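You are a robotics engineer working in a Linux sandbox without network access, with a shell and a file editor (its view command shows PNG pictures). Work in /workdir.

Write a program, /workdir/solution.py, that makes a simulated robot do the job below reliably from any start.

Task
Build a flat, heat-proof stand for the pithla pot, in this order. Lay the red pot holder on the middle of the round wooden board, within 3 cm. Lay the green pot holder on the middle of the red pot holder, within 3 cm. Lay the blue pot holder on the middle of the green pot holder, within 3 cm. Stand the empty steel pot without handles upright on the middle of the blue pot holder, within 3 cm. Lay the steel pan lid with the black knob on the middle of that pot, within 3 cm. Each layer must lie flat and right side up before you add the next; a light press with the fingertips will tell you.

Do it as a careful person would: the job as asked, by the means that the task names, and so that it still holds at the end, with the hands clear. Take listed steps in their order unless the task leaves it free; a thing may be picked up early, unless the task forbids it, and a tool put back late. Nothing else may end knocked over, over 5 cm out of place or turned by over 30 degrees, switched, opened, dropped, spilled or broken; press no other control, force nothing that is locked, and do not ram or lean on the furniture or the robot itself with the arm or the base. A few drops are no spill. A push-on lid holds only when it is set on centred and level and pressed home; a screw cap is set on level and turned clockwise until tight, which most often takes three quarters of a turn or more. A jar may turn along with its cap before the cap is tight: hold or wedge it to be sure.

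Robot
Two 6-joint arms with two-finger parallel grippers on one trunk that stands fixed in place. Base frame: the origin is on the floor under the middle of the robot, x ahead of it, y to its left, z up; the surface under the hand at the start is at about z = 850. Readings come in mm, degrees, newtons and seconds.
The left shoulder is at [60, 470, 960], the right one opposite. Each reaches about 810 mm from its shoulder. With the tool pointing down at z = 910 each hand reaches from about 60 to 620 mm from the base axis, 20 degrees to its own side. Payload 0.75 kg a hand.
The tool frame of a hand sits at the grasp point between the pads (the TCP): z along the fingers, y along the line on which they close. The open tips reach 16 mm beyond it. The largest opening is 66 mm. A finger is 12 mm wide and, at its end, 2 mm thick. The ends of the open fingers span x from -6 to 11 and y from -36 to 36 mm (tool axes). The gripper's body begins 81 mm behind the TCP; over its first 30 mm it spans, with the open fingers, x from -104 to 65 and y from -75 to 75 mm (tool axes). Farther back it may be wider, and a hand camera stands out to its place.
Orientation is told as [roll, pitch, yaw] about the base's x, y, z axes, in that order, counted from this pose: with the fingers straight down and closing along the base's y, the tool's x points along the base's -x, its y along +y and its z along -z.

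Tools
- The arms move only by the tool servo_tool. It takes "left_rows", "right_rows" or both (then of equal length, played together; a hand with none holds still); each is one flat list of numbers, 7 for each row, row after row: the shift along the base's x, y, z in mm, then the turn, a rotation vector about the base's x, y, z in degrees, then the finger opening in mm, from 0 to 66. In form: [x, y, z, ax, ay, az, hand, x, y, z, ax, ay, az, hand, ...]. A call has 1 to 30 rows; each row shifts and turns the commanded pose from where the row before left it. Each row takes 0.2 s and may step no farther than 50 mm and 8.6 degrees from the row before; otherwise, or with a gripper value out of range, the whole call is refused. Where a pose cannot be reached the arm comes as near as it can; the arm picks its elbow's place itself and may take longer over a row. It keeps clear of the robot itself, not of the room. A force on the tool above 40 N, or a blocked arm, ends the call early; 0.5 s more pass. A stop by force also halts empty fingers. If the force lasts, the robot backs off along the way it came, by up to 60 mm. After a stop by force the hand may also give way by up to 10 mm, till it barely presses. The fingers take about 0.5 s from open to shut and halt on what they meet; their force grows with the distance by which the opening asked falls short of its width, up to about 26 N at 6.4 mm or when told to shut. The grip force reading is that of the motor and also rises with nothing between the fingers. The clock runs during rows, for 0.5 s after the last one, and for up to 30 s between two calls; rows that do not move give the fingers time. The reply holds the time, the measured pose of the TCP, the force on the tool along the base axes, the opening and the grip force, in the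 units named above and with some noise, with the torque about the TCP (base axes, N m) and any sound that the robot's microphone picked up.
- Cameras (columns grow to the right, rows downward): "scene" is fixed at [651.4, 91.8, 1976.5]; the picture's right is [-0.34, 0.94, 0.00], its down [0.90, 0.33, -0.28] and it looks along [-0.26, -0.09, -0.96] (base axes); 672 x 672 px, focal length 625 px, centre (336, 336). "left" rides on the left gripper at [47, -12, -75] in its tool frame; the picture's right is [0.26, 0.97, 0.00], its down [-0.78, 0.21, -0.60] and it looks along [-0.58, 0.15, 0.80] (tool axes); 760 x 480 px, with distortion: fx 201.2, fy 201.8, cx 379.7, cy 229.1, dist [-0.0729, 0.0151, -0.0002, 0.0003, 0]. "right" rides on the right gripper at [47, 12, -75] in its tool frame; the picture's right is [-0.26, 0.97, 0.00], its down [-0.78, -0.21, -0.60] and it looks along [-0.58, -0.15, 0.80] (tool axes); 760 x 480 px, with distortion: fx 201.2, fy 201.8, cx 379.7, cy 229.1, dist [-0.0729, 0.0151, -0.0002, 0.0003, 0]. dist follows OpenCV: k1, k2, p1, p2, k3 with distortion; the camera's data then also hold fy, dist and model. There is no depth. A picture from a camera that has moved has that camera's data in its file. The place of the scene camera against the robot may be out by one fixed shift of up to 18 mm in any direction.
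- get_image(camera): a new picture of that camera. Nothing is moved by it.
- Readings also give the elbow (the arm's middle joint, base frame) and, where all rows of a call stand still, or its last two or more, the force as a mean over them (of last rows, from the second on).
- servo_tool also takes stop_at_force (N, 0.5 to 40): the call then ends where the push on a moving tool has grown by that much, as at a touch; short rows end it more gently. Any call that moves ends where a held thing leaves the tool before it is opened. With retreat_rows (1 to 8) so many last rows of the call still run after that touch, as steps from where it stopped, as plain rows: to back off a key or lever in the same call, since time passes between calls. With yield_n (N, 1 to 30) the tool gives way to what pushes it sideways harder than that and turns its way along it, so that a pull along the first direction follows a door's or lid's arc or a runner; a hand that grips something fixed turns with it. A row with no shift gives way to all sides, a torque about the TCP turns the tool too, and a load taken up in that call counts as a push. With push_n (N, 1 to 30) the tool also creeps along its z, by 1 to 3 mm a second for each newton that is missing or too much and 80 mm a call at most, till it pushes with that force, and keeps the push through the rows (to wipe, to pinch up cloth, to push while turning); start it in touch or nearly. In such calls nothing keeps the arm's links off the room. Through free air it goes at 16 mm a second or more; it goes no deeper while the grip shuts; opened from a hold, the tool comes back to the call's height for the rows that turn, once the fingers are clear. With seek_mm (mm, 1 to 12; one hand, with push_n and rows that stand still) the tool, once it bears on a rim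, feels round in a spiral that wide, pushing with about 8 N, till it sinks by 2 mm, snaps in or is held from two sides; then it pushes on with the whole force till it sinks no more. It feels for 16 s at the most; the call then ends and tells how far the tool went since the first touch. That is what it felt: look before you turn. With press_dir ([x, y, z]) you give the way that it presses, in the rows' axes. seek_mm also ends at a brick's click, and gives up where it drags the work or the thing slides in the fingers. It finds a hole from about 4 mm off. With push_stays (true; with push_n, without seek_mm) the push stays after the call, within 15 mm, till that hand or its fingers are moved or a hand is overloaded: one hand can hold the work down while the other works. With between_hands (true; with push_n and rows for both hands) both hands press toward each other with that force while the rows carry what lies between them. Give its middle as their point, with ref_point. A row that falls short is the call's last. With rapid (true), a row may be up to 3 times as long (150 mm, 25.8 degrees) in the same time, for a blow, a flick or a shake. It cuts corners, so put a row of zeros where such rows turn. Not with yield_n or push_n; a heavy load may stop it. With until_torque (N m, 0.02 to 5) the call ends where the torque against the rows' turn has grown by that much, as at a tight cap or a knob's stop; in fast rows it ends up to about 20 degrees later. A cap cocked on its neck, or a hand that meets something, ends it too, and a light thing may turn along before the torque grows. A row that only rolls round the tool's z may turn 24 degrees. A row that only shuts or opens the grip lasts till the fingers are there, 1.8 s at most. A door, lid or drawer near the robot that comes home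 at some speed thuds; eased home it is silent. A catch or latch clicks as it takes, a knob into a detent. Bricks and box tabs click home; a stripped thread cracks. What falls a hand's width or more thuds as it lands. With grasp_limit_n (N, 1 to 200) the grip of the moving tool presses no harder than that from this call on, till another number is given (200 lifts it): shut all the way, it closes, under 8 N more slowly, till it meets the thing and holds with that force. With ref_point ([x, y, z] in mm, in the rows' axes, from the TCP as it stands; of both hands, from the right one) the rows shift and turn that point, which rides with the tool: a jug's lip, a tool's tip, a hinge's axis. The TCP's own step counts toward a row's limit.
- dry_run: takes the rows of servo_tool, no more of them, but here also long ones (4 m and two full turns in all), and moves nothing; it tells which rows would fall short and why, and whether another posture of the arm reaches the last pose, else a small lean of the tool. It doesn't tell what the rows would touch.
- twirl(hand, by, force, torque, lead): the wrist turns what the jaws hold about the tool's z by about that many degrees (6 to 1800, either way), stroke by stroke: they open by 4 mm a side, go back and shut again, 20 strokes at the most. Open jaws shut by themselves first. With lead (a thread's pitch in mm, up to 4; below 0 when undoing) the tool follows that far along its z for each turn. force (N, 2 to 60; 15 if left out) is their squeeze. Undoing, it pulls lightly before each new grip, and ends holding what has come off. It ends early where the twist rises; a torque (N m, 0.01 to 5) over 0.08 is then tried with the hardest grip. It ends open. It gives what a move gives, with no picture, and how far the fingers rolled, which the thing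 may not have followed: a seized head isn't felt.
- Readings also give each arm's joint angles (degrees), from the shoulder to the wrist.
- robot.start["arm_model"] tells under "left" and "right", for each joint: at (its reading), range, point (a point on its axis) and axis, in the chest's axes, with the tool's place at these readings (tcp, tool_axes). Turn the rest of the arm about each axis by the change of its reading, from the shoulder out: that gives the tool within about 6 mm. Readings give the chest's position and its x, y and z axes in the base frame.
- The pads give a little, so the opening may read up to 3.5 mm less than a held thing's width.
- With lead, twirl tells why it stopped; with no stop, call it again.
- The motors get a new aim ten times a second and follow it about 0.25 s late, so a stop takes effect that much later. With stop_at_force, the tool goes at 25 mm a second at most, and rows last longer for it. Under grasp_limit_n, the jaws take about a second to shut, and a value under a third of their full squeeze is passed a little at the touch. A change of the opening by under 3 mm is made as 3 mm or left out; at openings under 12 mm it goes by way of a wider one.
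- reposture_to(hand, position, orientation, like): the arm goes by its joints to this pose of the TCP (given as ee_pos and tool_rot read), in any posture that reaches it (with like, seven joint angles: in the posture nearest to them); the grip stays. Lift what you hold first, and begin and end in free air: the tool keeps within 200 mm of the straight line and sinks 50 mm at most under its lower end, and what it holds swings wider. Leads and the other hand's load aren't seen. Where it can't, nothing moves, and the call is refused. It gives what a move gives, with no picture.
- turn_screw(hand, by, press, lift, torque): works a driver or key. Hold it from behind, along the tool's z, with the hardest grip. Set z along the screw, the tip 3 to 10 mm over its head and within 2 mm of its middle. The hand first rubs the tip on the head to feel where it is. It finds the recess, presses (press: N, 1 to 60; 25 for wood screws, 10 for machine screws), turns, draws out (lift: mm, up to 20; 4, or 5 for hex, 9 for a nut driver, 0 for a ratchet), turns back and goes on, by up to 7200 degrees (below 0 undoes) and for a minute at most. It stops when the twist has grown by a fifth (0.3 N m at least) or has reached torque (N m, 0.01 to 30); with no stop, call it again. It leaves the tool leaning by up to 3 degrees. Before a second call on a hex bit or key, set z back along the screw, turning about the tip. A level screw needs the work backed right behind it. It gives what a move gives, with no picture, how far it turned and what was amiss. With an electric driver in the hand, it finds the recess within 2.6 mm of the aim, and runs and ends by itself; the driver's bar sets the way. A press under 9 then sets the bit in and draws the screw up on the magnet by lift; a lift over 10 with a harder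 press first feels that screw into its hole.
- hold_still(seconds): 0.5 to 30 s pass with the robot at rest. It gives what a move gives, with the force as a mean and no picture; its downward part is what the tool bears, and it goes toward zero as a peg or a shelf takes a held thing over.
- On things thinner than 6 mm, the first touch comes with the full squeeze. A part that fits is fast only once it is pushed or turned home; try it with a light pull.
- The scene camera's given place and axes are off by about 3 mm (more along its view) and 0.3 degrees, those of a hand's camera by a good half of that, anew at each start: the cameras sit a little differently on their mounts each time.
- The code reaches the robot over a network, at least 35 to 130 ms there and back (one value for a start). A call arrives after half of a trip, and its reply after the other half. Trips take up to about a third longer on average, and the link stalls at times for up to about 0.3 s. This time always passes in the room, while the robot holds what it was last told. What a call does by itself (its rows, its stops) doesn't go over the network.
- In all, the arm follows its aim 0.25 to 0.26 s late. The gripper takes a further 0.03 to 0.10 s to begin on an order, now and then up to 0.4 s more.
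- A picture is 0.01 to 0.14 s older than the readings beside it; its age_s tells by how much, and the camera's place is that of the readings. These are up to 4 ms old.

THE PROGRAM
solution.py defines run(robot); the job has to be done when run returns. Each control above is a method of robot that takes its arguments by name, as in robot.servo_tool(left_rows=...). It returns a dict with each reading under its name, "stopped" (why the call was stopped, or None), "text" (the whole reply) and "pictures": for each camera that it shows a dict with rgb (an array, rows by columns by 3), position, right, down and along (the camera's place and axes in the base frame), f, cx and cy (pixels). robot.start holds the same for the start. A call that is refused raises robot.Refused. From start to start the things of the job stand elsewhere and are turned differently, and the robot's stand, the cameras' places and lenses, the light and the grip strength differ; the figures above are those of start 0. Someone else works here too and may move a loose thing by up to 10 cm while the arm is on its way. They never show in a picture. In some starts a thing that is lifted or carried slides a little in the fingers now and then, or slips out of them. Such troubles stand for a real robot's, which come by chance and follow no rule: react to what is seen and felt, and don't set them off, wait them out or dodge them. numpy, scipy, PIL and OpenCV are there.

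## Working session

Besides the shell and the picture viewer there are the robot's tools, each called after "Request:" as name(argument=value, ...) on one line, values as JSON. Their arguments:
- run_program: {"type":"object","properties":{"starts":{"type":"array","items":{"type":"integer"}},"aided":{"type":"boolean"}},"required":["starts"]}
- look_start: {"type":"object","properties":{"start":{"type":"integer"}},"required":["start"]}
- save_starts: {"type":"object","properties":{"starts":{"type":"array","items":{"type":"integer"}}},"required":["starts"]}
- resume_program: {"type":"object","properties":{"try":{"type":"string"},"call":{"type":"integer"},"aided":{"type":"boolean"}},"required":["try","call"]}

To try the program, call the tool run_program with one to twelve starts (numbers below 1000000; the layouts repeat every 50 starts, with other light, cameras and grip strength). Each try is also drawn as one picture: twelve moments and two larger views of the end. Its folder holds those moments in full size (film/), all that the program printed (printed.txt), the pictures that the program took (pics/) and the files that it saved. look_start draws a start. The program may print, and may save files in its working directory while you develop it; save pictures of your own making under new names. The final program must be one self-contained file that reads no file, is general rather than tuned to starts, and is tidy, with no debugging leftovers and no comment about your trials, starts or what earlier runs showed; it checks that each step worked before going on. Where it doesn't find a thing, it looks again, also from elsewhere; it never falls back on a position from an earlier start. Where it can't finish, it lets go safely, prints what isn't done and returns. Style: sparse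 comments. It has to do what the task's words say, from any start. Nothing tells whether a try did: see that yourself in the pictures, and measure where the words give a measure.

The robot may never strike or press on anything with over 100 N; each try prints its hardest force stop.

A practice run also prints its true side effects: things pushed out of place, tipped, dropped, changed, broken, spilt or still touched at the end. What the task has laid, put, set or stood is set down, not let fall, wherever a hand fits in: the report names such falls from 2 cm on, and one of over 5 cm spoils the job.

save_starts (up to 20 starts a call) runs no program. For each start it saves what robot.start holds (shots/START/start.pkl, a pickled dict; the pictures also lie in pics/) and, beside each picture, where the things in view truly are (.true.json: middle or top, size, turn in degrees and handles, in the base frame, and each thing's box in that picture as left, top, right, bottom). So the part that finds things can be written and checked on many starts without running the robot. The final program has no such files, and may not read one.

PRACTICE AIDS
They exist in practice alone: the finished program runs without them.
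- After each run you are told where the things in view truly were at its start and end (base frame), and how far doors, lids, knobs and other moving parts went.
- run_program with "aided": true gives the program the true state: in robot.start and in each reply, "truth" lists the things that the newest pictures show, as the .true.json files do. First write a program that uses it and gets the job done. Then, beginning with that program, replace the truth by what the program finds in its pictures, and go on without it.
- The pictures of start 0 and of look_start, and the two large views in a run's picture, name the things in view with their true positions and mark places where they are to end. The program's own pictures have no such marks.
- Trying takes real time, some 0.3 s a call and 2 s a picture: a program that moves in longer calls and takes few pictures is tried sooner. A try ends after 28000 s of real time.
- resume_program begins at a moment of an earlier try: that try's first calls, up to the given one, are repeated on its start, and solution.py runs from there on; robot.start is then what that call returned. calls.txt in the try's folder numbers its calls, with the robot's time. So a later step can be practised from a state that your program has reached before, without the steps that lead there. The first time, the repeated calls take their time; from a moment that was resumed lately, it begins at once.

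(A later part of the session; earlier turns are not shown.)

```bash
cd /workdir && cat build.sh && wc -l src/*.py && cat src/a_head.py src/b_vision.py
```

```text
#!/bin/sh
cat src/*.py > solution.py
[ "$1" = dev ] && cat dev/tail.py >> solution.py
python3 -m py_compile solution.py && wc -l solution.py
  110 src/a_head.py
  385 src/b_vision.py
  156 src/c_arm.py
  126 src/d_plan.py
  383 src/e_job.py
 1160 total
"""Stack three pot holders, a pot and its lid on the round board.

The scene camera finds the things, a hand's camera guides each grip. A pot holder is pinched by
its loop, the pot by its rim, the lid by its knob. What one grip cannot bring to the stack is set
down on free counter on the way and taken anew. Units: mm, degrees, newtons.
"""
from contextlib import suppress
from dataclasses import dataclass, field

import cv2
import numpy as np
from scipy import ndimage, signal
from scipy.spatial.transform import Rotation

X, Y, Z = np.eye(3)
COUNTER = 850.0

HOLDER_HALF, HOLDER_CORNER, HOLDER_THICK = 91.0, 34.0, 10.5
LOOP_HALF, LOOP_END, LOOP_CORD = 11.2, 113.5, 2.45
BOARD_RADIUS, BOARD_THICK = 115.0, 22.0
POT_RADIUS, POT_MOUTH, POT_FLARE, POT_HEIGHT = 79.0, 68.8, 3.6, 88.0
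LID_RADIUS, LID_HEIGHT = 121.0, 39.0

DOWN = np.diag([-1.0, 1.0, -1.0])
UPPER_ARM, FOREARM, HAND = 306.0, 300.0, 200.0
LONGEST, LONGEST_LADEN = 590.0, 568.0
TIP, PAD_MIDDLE, WIDE = 16.0, 2.5, 66.0
CLEARANCE, TALLEST = 35.0, 150.0


def turn(vector):
    return Rotation.from_rotvec(vector, degrees=True).as_matrix()


def turn_of(matrix):
    return Rotation.from_matrix(matrix).as_rotvec(degrees=True)


def yawed(angle):
    return turn(np.multiply.outer(angle, Z))


def norm(v):
    return np.linalg.norm(v, axis=-1)


def heading(v):
    return np.degrees(np.arctan2(v[..., 1], v[..., 0]))


def circle(radius, z=0.0, count=48):
    a = np.arange(count) * 2 * np.pi / count
    return np.stack([radius * np.cos(a), radius * np.sin(a), np.full(count, z)], axis=1)


def grid(*axes):
    return np.stack(np.meshgrid(*axes, indexing="ij"), axis=-1)


@dataclass
class Pose:
    """A place and its axes; either may be an array of many."""
    p: np.ndarray
    R: np.ndarray = field(default_factory=lambda: np.eye(3))

    def __matmul__(self, other):
        return Pose(self.p + (self.R @ other.p[..., None])[..., 0], self.R @ other.R)

    def __getitem__(self, index):
        return Pose(self.p[index], self.R[index])

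    def inverse(self):
        return Pose(-self.p @ self.R, self.R.T)

    def points(self, local):
        return self.p[..., None, :] + local @ np.swapaxes(self.R, -1, -2)

    def shifted(self, by):
        return Pose(self.p + by, self.R)

    def backed(self, by):
        return self.shifted(-by * self.R[..., 2])

    @property
    def lean(self):
        """The rotation vector that takes the vertical to this pose's z."""
        axis = np.cross(Z, self.R[:, 2])
        return axis / max(norm(axis), 1e-9) * np.degrees(np.arccos(np.clip(self.R[2, 2], -1, 1)))

    def levelled(self):
        return Pose(self.p, turn(-self.lean) @ self.R)


def stacked(poses):
    return Pose(np.array([pose.p for pose in poses]), np.array([pose.R for pose in poses]))


def spun(places, step):
    """Each of these places, level and turned to every step degrees."""
    return stacked([Pose(place, R) for place in places for R in yawed(np.arange(0, 360, step))])


def limited(v, length):
    return v * min(1.0, length / max(norm(v), 1e-9))


class Trouble(Exception):
    """A step went wrong; the job goes on from a new look."""


# ---------------------------------------------------------------- seeing

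class View:
    """One picture and the camera that took it."""

    def __init__(self, picture, frame=Pose(np.zeros(3))):
        self.rgb = cv2.GaussianBlur(np.asarray(picture["rgb"], np.float32), (0, 0), 0.8)
        self.grey = self.rgb.min(axis=2)
        self.eye = frame.p + frame.R @ picture["position"]
        self.axes = np.array([frame.R @ picture[k] for k in ("right", "down", "along")])
        self.focal = np.array([picture["f"], picture.get("fy", picture["f"])])
        self.centre = np.array([picture["cx"], picture["cy"]])
        self.dist = np.array(picture.get("dist", np.zeros(5)), float)
        self.clear = np.zeros(self.grey.shape, np.uint8)
        self.clear[3:-3, 3:-3] = 1

    def hide(self, points):
        cv2.fillConvexPoly(self.clear, cv2.convexHull(self.pixels(points.reshape(-1, 3)).astype(np.int32)), 0)

    def hide_fingers(self, tool, opening):
        finger = np.array([(-8, -2, 17), (12, -2, 17), (-8, 4, 17), (12, 4, 17), (29, 2, -42),
                           (29, 26, -42), (-28, 0, -50), (-28, 26, -50), (24, 36, -68)])
        for side in (1, -1):
            self.hide(tool.points((finger + Y * opening / 2) * [1, side, 1]))
        self.clear = cv2.erode(self.clear, np.ones((5, 5)))
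        self.clear[int(0.8 * len(self.clear)):] = 0

    def pixels(self, points):
        seen = (points - self.eye) @ self.axes.T
        flat = seen[..., :2] / np.maximum(seen[..., 2:], 1.0)
        r2 = np.minimum(flat[..., :1] ** 2 + flat[..., 1:] ** 2, 9.0)
        gain = 1 + r2 * (self.dist[0] + r2 * (self.dist[1] + r2 * self.dist[4]))
        return np.clip(self.centre + self.focal * flat * gain, -5000, 5000)

    def rays(self, pixels):
        flat = ((pixels - self.centre) / self.focal)[:, None]
        flat = cv2.undistortPointsIter(flat, np.eye(3), self.dist, None, None, (3, 40, 1e-6))[:, 0]
        rays = np.c_[flat, np.ones(len(flat))] @ self.axes
        return rays / norm(rays)[:, None]

    def sample(self, image, points, order=1):
        """The image's values at these points of the room; NaN where they are not in view."""
        at = np.moveaxis(self.pixels(points), -1, 0)[::-1]
        image = np.where(self.clear > 0, image, np.nan)
        return ndimage.map_coordinates(image, at, order=order, cval=np.nan)

    def share_seen(self, points):
        return np.isfinite(self.sample(self.grey, points)).mean()

    def at_height(self, pose, z):
        """The pose slid along its line of sight to the height z."""
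        return Pose(self.eye + (pose.p - self.eye) * (z - self.eye[2]) / (pose.p[..., 2:] - self.eye[2]), pose.R)


FROM_ABOVE = np.array([35, 35, 12, 0.3, 0.3, 30])
FROM_HAND = np.array([30, 30, 15, 6, 6, 15])
FROM_CLOSE = np.array([8, 8, 1.5, 0.6, 0.6, 3])


def fit(view, misses, pixels, pose, slack, scales, bleed=0.0):
    """Move a pose till the rays through the outline's pixels graze the thing.

    slack: how far it may be expected to shift and turn. scales: the tolerance of each round, in
    pixels. bleed: by about how many pixels blur widens the outline.
    Returns the pose and where the rays that agree with it cross the thing's own plane.
    """
    rays = view.rays(pixels)

    def moved(x):
        return Pose(pose.p + x[:3], turn(x[3:6]) @ pose.R)

    def residuals(x):
        trial = moved(x)
        eye, along = (view.eye - trial.p) @ trial.R, rays @ trial.R
        dip = np.minimum(along[:, 2], -0.05)
        slope = along[:, :2] / dip[:, None]
        hits = eye[:2] - slope * eye[2]
        return misses(hits, slope) * view.focal[0] * -dip / max(eye[2], 10.0) - bleed - x[6], hits

    x, stiffness = np.zeros(7), 1 / np.square([*slack, 0.1 + 0.5 * bleed])
    for scale in np.repeat(scales, 5):
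        r = residuals(x)[0]
        J = np.stack([residuals(x + d)[0] - r for d in 0.05 * np.eye(7)], axis=1) / 0.05
        w = 0.3 / scale ** 2 / (1 + (r / scale) ** 2) ** 2
        x -= np.linalg.solve(J.T @ (J * w[:, None]) + np.diag(stiffness), J.T @ (w * r) + stiffness * x)
    r, hits = residuals(x)
    return moved(x), hits[np.abs(r) < 1.5]


def coverage(hits):
    """The share of the way round on which an outline was seen."""
    return np.count_nonzero(np.bincount((heading(hits) % 360 // 10).astype(int)) > 1) / 36


def edge_miss(beyond, normal, slope, rounding=0.0, half_height=0.0):
    """How far rays pass outside an upright, rounded edge."""
    skew = (slope * normal).sum(axis=1)
    return (beyond + rounding - half_height * np.abs(skew)) / np.hypot(1, skew) - rounding


def outward(v):
    length = norm(v)
    return length, v / np.maximum(length, 1e-9)[:, None]


class Thing:
    """pose: where it was last seen, z up. rise: from its foot to the pose's origin."""
    peek = overhang = sag = 0.0

    def __init__(self, name):
        self.name, self.pose = name, None

    @property
    def top(self):
        return self.pose.p[2] - self.rise + self.height

    def middles(self, pose):
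        """The middle of its body, and that of the whole with what sticks out."""
        return pose.p[:2] + np.outer([0, self.overhang / 2], pose.R[:2, 0])

    def distance(self, pose, points):
        """From the outline to these points, seen from above; below 0 inside."""
        return norm(points[..., :2] - pose.p[..., :2]) - self.radius

    @property
    def underside(self):
        rim = self.rim()
        return np.vstack([rim, 0.6 * rim[::3], np.zeros(3)]) - self.rise * Z

    def rim(self):
        return circle(self.radius, count=24)

    def overlaps(self, other):
        return other.distance(other.pose, self.pose.points(self.underside)).min() < -15

    def hide_in(self, view, pose):
        rim = 1.04 * self.rim()[:24]
        view.hide(pose.points(np.vstack([rim, rim - self.rise * Z])))

    def press_spot(self, R):
        """Where the fingertips press on it, and how far apart."""
        return np.r_[self.pose.p[:2], self.top], 12.0

    def search(self, view, places):
        """The likeliest of these places, as a pose."""
        return Pose(places[np.argmax(self.likeness(view, Pose(places)))])

    def glimpse(self, view):
        """Its rough pose, by what shows of it under other things."""
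        return self.pose

    def sags(self, view, tool, pose):
        """Whether it has slid to the fingertips and hangs from them."""
        return False


class Coloured(Thing):
    stride = 3
    FACE = np.vstack([circle(r, count=n) for r, n in ((20, 6), (50, 14), (80, 22))])

    def likeness(self, view, poses):
        tint = view.sample(self.tint(view.rgb), poses.points(self.FACE), order=0)
        return np.clip(np.nan_to_num(tint), 0, self.full_tint).mean(axis=-1)

    def glimpse(self, view):
        steps = np.arange(-280, 281, 4.0)
        places = self.pose.p + grid(steps, steps, [0])[:, :, 0]
        tint = view.sample(self.tint(view.rgb), places) / self.full_tint
        votes = signal.correlate((tint > 0.5) - 0.3 * (tint < 0.1), 1.0 * (self.distance(self.pose, places) < 0), "same")
        shift = norm(places - self.pose.p)
        votes -= shift / 10
        if votes.max() - votes[shift < 15].max() < 30:
            return self.pose
        return Pose(places.reshape(-1, 3)[np.argmax(votes)], self.pose.R)

    def outline(self, view, guess):
        """The pixels that bound the patch of this colour."""
        tint, spots = self.tint(view.rgb), guess.points(self.FACE)
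        face = view.sample(tint, spots)
        coloured = face > 0.4 * self.full_tint
        if coloured.sum() < 4:
            return np.empty((0, 2))
        level = self.edge_level * np.median(face[coloured])
        labels, _ = ndimage.label((tint > level) & (view.clear > 0))
        met = view.sample(labels, spots[coloured], order=0)
        patch = cv2.dilate(np.isin(labels, met[met > 0]).astype(np.uint8), np.ones((3, 3)))
        fine = cv2.resize(tint * patch, None, fx=3, fy=3) > level
        contours, _ = cv2.findContours(fine.astype(np.uint8), cv2.RETR_LIST, cv2.CHAIN_APPROX_NONE)
        pixels = (np.vstack(contours)[::4, 0] + 0.5) / 3 - 0.5
        column, row = np.round(pixels).astype(int).T
        return pixels[cv2.erode(view.clear, np.ones((5, 5)))[row, column] > 0]


class Board(Coloured):
    radius, height, rise = BOARD_RADIUS, BOARD_THICK, BOARD_THICK / 2
    full_tint, edge_level, bleed = 15.0, 0.35, 0.5

    def tint(self, rgb):
        return rgb[..., :2].min(axis=2) - 1.15 * rgb[..., 2]

    def misses(self, hits, slope):
        length, normal = outward(hits)
        return edge_miss(length - self.radius, normal, slope, 2.0, self.rise - 2)

    def refine(self, view, guess, slack):
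        pixels = self.outline(view, guess)
        if len(pixels) < 40:
            return None
        pose, hits = fit(view, self.misses, pixels, guess, slack, (8, 3, 1), self.bleed)
        return pose if coverage(hits) > 0.4 else None


class Holder(Coloured):
    """The origin is the middle of the square; x points to the loop."""
    radius, height, rise, overhang = 115.0, HOLDER_THICK, 6.0, LOOP_END - HOLDER_HALF
    gape, width, peek = 44.0, (12.0, 24.0), 10.0
    full_tint, edge_level, bleed = 35.0, 0.2, 0.8
    CORD = np.array([(98, 9, 0), (103, 9, 0), (108, 6, 0), (111, 0, 0), (108, -6, 0), (103, -9, 0), (98, -9, 0)])

    def __init__(self, name, channel):
        super().__init__(name)
        self.channel = channel

    def distance(self, pose, points):
        local = (points - pose.p) @ pose.R
        past = np.abs(local[..., :2]) - (HOLDER_HALF - HOLDER_CORNER)
        square = norm(np.maximum(past, 0)) + np.minimum(past.max(axis=-1), 0) - HOLDER_CORNER
        return np.minimum(square, norm(local[..., :2] - [LOOP_END - LOOP_HALF, 0]) - LOOP_HALF)

    def rim(self):
        side = np.array([(91, -57, 0), (91, -28, 0), (91, 0, 0), (91, 28, 0), (91, 57, 0), (81, 81, 0)])
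        return np.vstack([*(side @ R for R in yawed(np.arange(4) * 90)), (LOOP_END, -22, 0), (LOOP_END, 22, 0)])

    def grips(self):
        """Across the loop, with the fingertips on the counter."""
        for lean, inner_edge in ((0, 96.5), (15, 95.5), (-15, 99.5), (30, 95.0), (-30, 103.0)):
            R = turn(Y * lean)
            tips = np.array([inner_edge + 8.5 * R[0, 0], 0, 8.5 * abs(R[2, 0]) - self.rise])
            for side, cost in ((0, 0.0), (180, 0.7)):
                tool = Pose(tips, R @ yawed(side) @ DOWN) @ Pose(-TIP * Z - PAD_MIDDLE * X)
                yield tool, cost + abs(lean) / 3

    def tint(self, rgb):
        return rgb[..., self.channel] - 1.15 * np.delete(rgb, self.channel, axis=2).max(axis=2)

    def square_misses(self, hits, slope):
        past = np.abs(hits) - (HOLDER_HALF - HOLDER_CORNER)
        length, normal = outward(np.maximum(past, 0))
        beyond = length + np.minimum(past.max(axis=1), 0) - HOLDER_CORNER
        return edge_miss(beyond, normal * np.sign(hits), slope, 1.5)

    def misses(self, hits, slope):
        spine = np.clip(hits[:, :1], HOLDER_HALF - 10, LOOP_END - LOOP_HALF) * [1, 0]
        length, normal = outward(hits - spine)
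        loop = edge_miss(np.abs(length - LOOP_HALF + LOOP_CORD) - LOOP_CORD, normal, slope, LOOP_CORD)
        return np.minimum(self.square_misses(hits, slope), loop)

    def search(self, view, places):
        guess = super().search(view, places)
        pixels = self.outline(view, guess)
        if len(pixels) < 40:
            return guess
        fits = [fit(view, self.square_misses, pixels, Pose(guess.p, yawed(a)), FROM_ABOVE, (8, 3, 1), self.bleed)
                for a in (0, 30, 60)]
        square = max(fits, key=lambda f: len(f[1]))[0]
        sides = square @ Pose(np.zeros(3), yawed(np.arange(4) * 90))
        as_before = 0 if self.pose is None else sides.R[:, :, 0] @ self.pose.R[:, 0] > 0.7
        return Pose(square.p, sides.R[np.argmax(self.loop_contrast(view, sides) + 6 * as_before)])

    def loop_contrast(self, view, poses):
        chroma = 1.5 * view.rgb[..., self.channel] - 0.5 * view.rgb.sum(axis=2)
        on, left, right = (view.sample(chroma, poses.points(self.CORD + Y * y)) for y in (0, 26, -26))
        return np.nan_to_num(on - np.fmax(left, right)).mean(axis=-1)

    def refine(self, view, guess, slack):
        pixels = self.outline(view, guess)
        if len(pixels) < 40:
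            return None
        guesses = (guess @ Pose(aside * Y) for aside in (0, -5, 5))
        fits = [fit(view, self.misses, pixels, g, slack, (20, 8, 3, 1), self.bleed) for g in guesses]
        pose, hits = max(fits, key=lambda f: len(f[1]))
        seen = coverage(hits) + 0.1 * (np.count_nonzero(hits[:, 0] > HOLDER_HALF + 6) > 50)
        return pose if seen > 0.15 and len(hits) / len(pixels) > max(0.5, 1.02 - seen) else None


class Steel(Thing):
    """A bright thing with circular edges: (radius, height, 1 where it is brighter inside, else -1)."""
    stride = 1

    def contrast(self, view, poses, bright, dark):
        bright, dark = (view.sample(view.grey, poses.points(p), order=0) for p in (bright, dark))
        return np.nan_to_num(np.clip((bright - dark) / (bright + dark + 20), -0.2, 0.2)).mean(axis=-1)

    def misses(self, hits, slope):
        misses = []
        for radius, z, _ in self.edges:
            length, normal = outward(hits + z * slope)
            misses.append(edge_miss(length - radius, normal, slope, 0.5))
        return np.choose(np.abs(misses).argmin(axis=0), misses)

    def edge_pixels(self, view, pose, width):
        steps, found = np.arange(-width, width + 0.1, 0.5), []
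        for radius, z, sign in self.edges:
            spokes = pose.points(circle(1, count=144) * (radius + steps)[:, None, None] + z * Z)
            profile = view.sample(view.grey, spokes)
            drop = np.nan_to_num(sign * (profile[:-4] - profile[4:]))
            best = spokes[2:-2][drop.argmax(axis=0), np.arange(144)]
            found.append(view.pixels(best[drop.max(axis=0) > 5]))
        return np.vstack(found)

    def likeliest(self, view, guess, slack):
        """Scatter poses round the guess, then ever closer round the best of them."""
        random, best = np.random.default_rng(0), np.zeros((1, 6))
        for spread in (0.6, 0.2, 0.07):
            x = random.choice(best, 8000) + spread * slack * random.normal(size=(8000, 6))
            poses = Pose(guess.p + x[:, :3], turn(x[:, 3:] * [1, 1, 0]) @ guess.R)
            order = np.argsort(-self.likeness(view, poses))
            best = x[order[:30]]
        return poses[order[0]]

    def refine(self, view, guess, slack):
        pose = self.likeliest(view, guess, slack)
        for width in (8, 5, 4):
            pixels = self.edge_pixels(view, pose, width)
            if len(pixels) < 30:
                return None
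            pose, hits = fit(view, self.misses, pixels, pose, slack, (width / 2, 1))
        good = coverage(hits) > 0.3 and self.likeness(view, pose) > self.least_likeness
        return pose if good else None


class Pot(Steel):
    """The origin is the middle of the rim."""
    radius, height, rise = POT_RADIUS, POT_HEIGHT, POT_HEIGHT
    edges, least_likeness = ((POT_RADIUS, 0, 1), (POT_MOUTH, -POT_FLARE, -1)), 0.1
    gape, width, sag = 56.0, (2.5, 16.0), 70.0

    def grips(self):
        """Over the rim, leaning so that the outer finger bears on both flange and wall."""
        for lean, depth, cost in ((12, 33, 0.0), (20, 19, 2.0), (30, 12, 8.0)):
            tips = np.array([POT_RADIUS - 5.5 - depth * np.tan(np.radians(lean)), 0, -depth])
            for side in (90, -90):
                tool = Pose(tips, turn(Y * lean) @ yawed(side) @ DOWN) @ Pose(-TIP * Z - PAD_MIDDLE * X)
                for R in yawed(np.arange(0, 360, 15)):
                    yield Pose(np.zeros(3), R) @ tool, cost

    def press_spot(self, R):
        """On the rim, one fingertip at either end of a chord."""
        return self.pose.p + yawed(heading(R[:, 0])) @ (67 * X), WIDE

    def sags(self, view, tool, pose):
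        tips = tool.backed(-TIP).p
        inward = yawed(heading(pose.p - tips))
        for tilt in (20, 35, 50):
            R = inward @ turn(Y * tilt)
            seen = self.refine(view, Pose(tips + R @ (POT_MOUTH * X), R), FROM_HAND / 2)
            if seen is not None and norm(seen.lean) > 15:
                return True
        return False

    def likeness(self, view, poses):
        flange = circle((POT_RADIUS + POT_MOUTH) / 2, -POT_FLARE / 2, 30)
        beside = circle(POT_RADIUS + 5, 0, 30), circle(POT_MOUTH - 4, -POT_FLARE, 30)
        return sum(self.contrast(view, poses, flange, dark) for dark in beside)


class Lid(Steel):
    """The origin is the middle of the brim."""
    radius, height, rise = LID_RADIUS, LID_HEIGHT, 1.0
    edges, least_likeness = ((LID_RADIUS, 0, 1),), 0.06
    gape, width = WIDE, (22.0, 36.0)

    def grips(self):
        """Across the knob."""
        for lean, cost in ((20, 0.0), (5, 0.5), (35, 2.0)):
            tool = Pose(Z * (LID_HEIGHT - 6), turn(-Y * lean) @ DOWN) @ Pose(-9 * Z - PAD_MIDDLE * X)
            for R in yawed(np.arange(0, 360, 15)):
                yield Pose(np.zeros(3), R) @ tool, cost

    def likeness(self, view, poses):
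        brim = self.contrast(view, poses, circle(LID_RADIUS - 6, 2, 30), circle(LID_RADIUS + 5, 0, 30))
        knob = self.contrast(view, poses, circle(34, 20, 8), circle(9, LID_HEIGHT - 3, 8))
        return brim + 0.4 * knob
```

```bash
cd /workdir && cat src/c_arm.py src/d_plan.py
```

```text
# ---------------------------------------------------------------- moving

BODY = grid([-104, -50, 10, 70], [-75, 0, 75], [-72]).reshape(-1, 3)
FINGERS = grid([2], [-36, 0, 36], [TIP]).reshape(-1, 3)
JOINT = grid([-45, 45], [-45, 45], [0]).reshape(-1, 3)


def excess(value, allowed, unit):
    return np.square(np.maximum(value - allowed, 0) / unit)


class Arm:
    """The hand truly lies off its reading by bias and twist (in the waist's axes); looks correct both."""

    def __init__(self, robot, side):
        self.robot, self.side, self.sign = robot, side, 1 if side == "left" else -1
        self.shoulder = np.array([60.0, 470.0 * self.sign, 960.0])
        self.home = Pose(np.array([120.0, 250.0 * self.sign, 1070.0]), yawed(-75.0 * self.sign) @ DOWN)
        self.bias, self.twist, self.grip, self.failed_grips = np.zeros(3), np.zeros(3), WIDE, []
        self.read(robot.start)
        self.command = self.reading

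    def read(self, reply):
        R = Rotation.from_euler("xyz", reply[f"{self.side}_tool_rot"], degrees=True).as_matrix()
        self.reading = Pose(np.array(reply[f"{self.side}_ee_pos"], float), R @ DOWN)
        self.opening, self.elbow = reply[f"{self.side}_opening"], np.array(reply[f"{self.side}_elbow"])
        self.upthrust = reply[f"{self.side}_ft_force"][2]

    def wrist(self, tool):
        return tool.backed(HAND).p - self.shoulder

    def error(self, tool):
        return turn(yawed(heading(self.wrist(tool))) @ self.twist)

    @property
    def tool(self):
        return Pose(self.reading.p + self.bias, self.error(self.reading) @ self.reading.R)

    def as_read(self, tool):
        return Pose(tool.p - self.bias, np.swapaxes(self.error(tool), -1, -2) @ tool.R)

    def calibrate(self, tool):
        """Take this for the hand's true pose, as far as that is believable."""
        self.bias = limited(tool.p - self.reading.p, 35.0)
        self.twist = limited(turn_of(tool.R @ self.reading.R.T) @ yawed(heading(self.wrist(self.reading))), 11.0)

    def posture(self, tool):
        """The span from shoulder to wrist, and the wrist's bend and spin."""
        wrist = self.wrist(tool)
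        span, bearing = norm(wrist), np.radians(heading(wrist))
        fold = np.arccos(np.clip((FOREARM ** 2 + span ** 2 - UPPER_ARM ** 2) / (2 * FOREARM * span), -1, 1))
        rise = np.arcsin(wrist[..., 2] / span) - fold
        forearm = np.stack([np.cos(rise) * np.cos(bearing), np.cos(rise) * np.sin(bearing), np.sin(rise)], axis=-1)
        along = (forearm[..., None, :] @ tool.R)[..., 0, :]
        return span, np.degrees(np.arccos(np.clip(along[..., 2], -1, 1))), heading(along * [-1, 1, 1])

    def strain(self, tool):
        """Below 3 where the arm is at ease, above 30 where it cannot get."""
        span, bend, spin = self.posture(tool)
        return (excess(span, 520, 35) + excess(span, LONGEST_LADEN - 6, 4) + excess(-span, -280, 25)
                + excess(bend, 110, 4) + excess(-bend, -25, 4)
                + excess(np.abs(spin), 130, 35) + excess(np.abs(spin), 158, 2))

    def failures(self, tools):
        """How often a grip much like this has failed."""
        return sum((norm(tools.p - failed.p) < 25) & ((tools.R * failed.R).sum(axis=(-1, -2)) > 2.95)
                   for failed in self.failed_grips)

    def within_reach(self, tool):
        """The pose drawn in as far as need be: a nearly straight arm reads its own friction as an overload."""
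        wrist, longest = self.wrist(self.as_read(tool)), LONGEST if self.grip else LONGEST_LADEN
        flat = wrist * [1, 1, 0]
        return tool.shifted(limited(flat, np.sqrt(max(longest ** 2 - wrist[2] ** 2, 1.0))) - flat)

    def play(self, commands, pace):
        """Lead the commanded pose through these, by at most pace mm a row."""
        rows = []
        for command in commands:
            step = np.r_[command.p - self.command.p, turn_of(command.R @ self.command.R.T)]
            count = int(max(norm(step[:3]) / pace, norm(step[3:]) / min(8.0, pace / 3))) + 1
            rows += [[*step / count, self.grip]] * count
            self.command = command
        for first in range(0, len(rows), 30):
            reply = self.robot.servo_tool(**{f"{self.side}_rows": np.ravel(rows[first:first + 30]).tolist()})
            self.read(reply)
            if reply["stopped"]:
                self.command = self.reading
                raise Trouble(f"the {self.side} arm was stopped: {reply['stopped']}")

    def follow(self, tools, pace=30.0, keep_lead=True):
        """Go through these true poses. The lead is what the command needs against sag and friction."""
        shift = limited(self.command.p - self.reading.p, 45.0) * keep_lead
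        R = turn(limited(turn_of(self.command.R @ self.reading.R.T), 10.0) * keep_lead)
        aims = [self.as_read(self.within_reach(tool)) for tool in tools]
        self.play([Pose(aim.p + shift, R @ aim.R) for aim in aims], pace)

    def settle(self, tool, within=4.0, leeway=6.0, pace=20.0):
        """Come to this pose, within so many mm sideways and leeway in height."""
        aim = tool = self.within_reach(tool)
        for _ in range(7):
            self.follow([aim], pace)
            miss = self.tool.p - tool.p
            high_enough = abs(miss[2]) < leeway
            if high_enough and norm(miss[:2]) < within and norm(turn_of(self.tool.R @ tool.R.T)) < 0.7 * within:
                return
            aim = tool.shifted(miss * Z * high_enough)

    def touch_down(self, tool, deepest):
        """Sink on the vertical through this pose till the hand meets something, then ease the push.

        Returns the height that the arm read at the touch; None if it met nothing down to deepest mm under the pose.
        """
        step = np.clip(norm(self.wrist(tool)[:2]) / 170, 1.5, 3.0)
        stalls, most_stalls, most_force = 0, 12, 20.0
        while self.tool.p[2] > tool.p[2] - deepest:
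            before = self.tool.p
            aside = limited((tool.p - before) * [0.5, 0.5, 0], 2.0) * (stalls == 0)
            self.play([self.command.shifted(aside - step * Z)], 10.0)
            if before[2] - self.tool.p[2] > 0.4 * step and self.upthrust < most_force + 5:
                stalls, most_stalls, most_force = 0, 3, self.upthrust + 5
                continue
            stalls += 1
            if stalls >= most_stalls or self.upthrust > most_force:
                height = self.reading.p[2]
                self.play([self.command.shifted((min(stalls, 3) + 1.5) * step * Z)], 10.0)
                return height
        return None

    def slide(self, way):
        """Shift the hand a few mm that way along what it touches, neither lifting off nor digging in."""
        start = self.reading.p
        for _ in range(3):
            lifting = max(self.command.p[2] - self.reading.p[2] + 2, 0)
            self.play([self.command.shifted(4 * way - lifting * Z)], 6.0)
            if self.upthrust > 12:
                self.play([self.command.shifted(2 * Z)], 6.0)
            if (self.reading.p - start) @ way > 2.5:
                return
        self.play([self.command.shifted(-4 * way)], 6.0)

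    def set_fingers(self, opening):
        self.grip = opening
        self.play([self.command] * 4, 10.0)

    def view(self):
        picture = self.robot.get_image(camera=self.side)["pictures"][self.side]
        view = View(picture, self.tool @ self.reading.inverse())
        view.hide_fingers(self.tool, self.opening)
        return view

    def hide_in(self, view):
        wrist = self.tool.backed(HAND).p
        view.hide(np.vstack([self.tool.points(np.vstack([0.85 * BODY, FINGERS / 2])), wrist + JOINT]))
        view.hide(np.vstack([wrist + JOINT, self.elbow + JOINT]))


# ---------------------------------------------------------------- planning

CELL, CORNER = 5.0, np.array([0.0, -800.0])
CELLS = grid(np.arange(0, 950, CELL), np.arange(-800, 800, CELL), [COUNTER])[:, :, 0]
RELAY_COST, HOPELESS = 5.0, 70.0


def lookup(heights, points):
    index = np.clip(np.round((points[..., :2] - CORNER) / CELL).astype(int), 0, np.array(heights.shape) - 1)
    return heights[index[..., 0], index[..., 1]]


def padded(heights):
    return ndimage.maximum_filter(heights, 5)


def find_clutter(view, things):
    """A height map of whatever else stands on the counter, each patch taken to be as tall as it is wide."""
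    edges = ndimage.gaussian_gradient_magnitude(np.log(view.rgb.max(axis=2) + 20), 0.7)
    marked = np.nan_to_num(view.sample(edges, CELLS + 10 * Z)) > 0.12
    marked &= CELLS[..., 0] > min(thing.pose.p[0] for thing in things)
    for thing in things:
        for z in (thing.top - thing.height, thing.top):
            marked &= thing.distance(thing.pose, view.at_height(Pose(CELLS + 10 * Z), z).p) > 12
    patches = ndimage.binary_erosion(ndimage.binary_fill_holes(ndimage.binary_dilation(marked)))
    labels, count = ndimage.label(patches)
    widths = 2 * CELL * ndimage.maximum(ndimage.distance_transform_edt(patches), labels, np.arange(count + 1))
    return COUNTER + np.where(widths > 35, np.minimum(widths, TALLEST), 0)[labels]


def find_counter(things):
    """The cells that are surely over the counter: those among the things that lie on it."""
    outlines = np.vstack([thing.pose.points(thing.rim())[:, :2] for thing in things])
    hull = cv2.convexHull(np.int32((outlines - CORNER)[:, ::-1] / CELL + 0.5))
    return ndimage.binary_dilation(cv2.fillConvexPoly(np.zeros(CELLS.shape[:2], np.uint8), hull, 1), iterations=2)


def route(arm, start, end, heights, hold=None, underside=None):
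    """The best way for the tool, as low as what is under it allows. Returns its cost and its poses."""
    body, pivots, clearance = np.vstack([BODY, FINGERS]), [-HAND * Z], CLEARANCE + 25
    if hold is not None:
        body, pivots, clearance = np.vstack([body, hold.points(underside)]), [hold.p, np.zeros(3)], CLEARANCE
    swing = heading(arm.wrist(end)) - heading(arm.wrist(start)) - arm.posture(end)[2] + arm.posture(start)[2]
    rest = turn_of(end.R @ (yawed(swing) @ start.R).T)
    count = int(max(norm(end.p - start.p) / 28, abs(swing + rest[2]) / 7, 2)) + 2
    t = np.linspace(0, 1, count)
    R = turn(np.outer(t, rest)) @ yawed(t * swing) @ start.R
    ways = []
    for pivot in pivots:
        a, b = start.p + start.R @ pivot, end.p + end.R @ pivot
        for bulge in (0, 0.15, -0.15, 0.3, -0.3):
            line = a + np.outer(t, b - a) + np.outer(np.sin(np.pi * t), bulge * np.cross(Z, b - a))
            points = Pose(line - R @ pivot, R).points(body)
            lift = np.maximum((lookup(heights, points) + clearance - points[..., 2]).max(axis=1), 0)
            lift = ndimage.uniform_filter1d(ndimage.maximum_filter1d(lift, 7), 3)
            tools = Pose(line - R @ pivot + np.outer(lift, Z), R)
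            cost = arm.strain(tools).max() + lift.mean() / 30 + abs(bulge) * 2 + abs(swing) / 200
            ways.append((cost, [tools[i] for i in range(count)]))
    return min(ways, key=lambda way: way[0])


@dataclass
class Move:
    cost: float
    arm: Arm
    grip: Pose
    goal: Pose
    onto_stack: bool = True


class Planner:
    """Chooses arm, grip and turn for bringing one thing onto the stack."""

    def __init__(self, arms, thing, heights, counter):
        self.arms, self.thing, self.counter = arms, thing, counter
        self.heights, self.bare = padded(heights), heights == COUNTER
        grips, awkward = zip(*thing.grips())
        self.grips = stacked(grips)
        aside = np.array([grip.inverse().p[1] for grip in grips])
        out_of_view = np.array([aside * arm.sign < -30 for arm in arms])
        self.awkward = (awkward + 4 * out_of_view)[:, None]

    def crowding(self, tools):
        points = tools.points(BODY)
        return np.minimum(excess(lookup(self.heights, points) - points[..., 2], -10, 8).max(axis=-1), 10)

    def posing(self, places):
        """The cost of holding the thing there, by arm, place and grip."""
        tools = places[:, None] @ self.grips
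        strain = np.array([arm.strain(tools.shifted(CLEARANCE * Z)) + 6 * arm.failures(tools) for arm in self.arms])
        return strain + self.crowding(tools) + self.awkward / 2

    def moves(self, start, goals, count, extra=0.0, later=0.0):
        """The likeliest moves from start to one of the goals, the best first. later only counts in the choice."""
        swing = np.abs(heading(goals.R[:, :, 0] @ start.R)) / 200
        rough = self.posing(stacked([start])) + self.posing(goals) + (swing + extra)[:, None]
        moves = []
        for index in np.argsort(rough + np.reshape(later, (-1, 1)), axis=None)[:count]:
            side, goal, grip = np.unravel_index(index, rough.shape)
            arm, goal, grip = self.arms[side], goals[goal], self.grips[grip]
            ends = (pose.shifted(CLEARANCE * Z) @ grip for pose in (start, goal))
            way = route(arm, *ends, self.heights, grip.inverse(), self.thing.underside)[0]
            moves.append(Move(rough.flat[index] + way, arm, grip, goal))
        return sorted(moves, key=lambda move: move.cost)

    def free_spots(self):
        """Poses on bare counter, and a cost for the narrowness of each."""
        room = CELL * ndimage.distance_transform_edt(self.bare) * self.counter
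        step = 4 if isinstance(self.thing, Holder) else 8
        spots = spun(CELLS[::step, ::step][self.counter[::step, ::step]] + self.thing.rise * Z, 15)
        gaps = lookup(room, spots.points(self.thing.underside)).min(axis=1)
        return spots[gaps > CELL], excess(-gaps[gaps > CELL], -25, 8)

    def best(self, seats, drawbacks, due):
        """Straight to one of the seats if its turn has come, or to a spot from where another grip gets there."""
        options = self.moves(self.thing.pose, seats, 30, drawbacks)[:1] if due else []
        spots, narrow = self.free_spots()
        if len(narrow) and all(move.cost > RELAY_COST for move in options):
            seating = (self.posing(seats) + drawbacks[:, None]).min(axis=1, keepdims=True)
            onward = (self.posing(spots) + seating).min(axis=(0, 2))
            for move in self.moves(self.thing.pose, spots, 24, narrow, onward):
                cost = move.cost + RELAY_COST + self.moves(move.goal, seats, 4, drawbacks)[0].cost
                options.append(Move(cost, move.arm, move.grip, move.goal, False))
        return min((move for move in options if move.cost < HOPELESS), key=lambda move: move.cost, default=None)
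```

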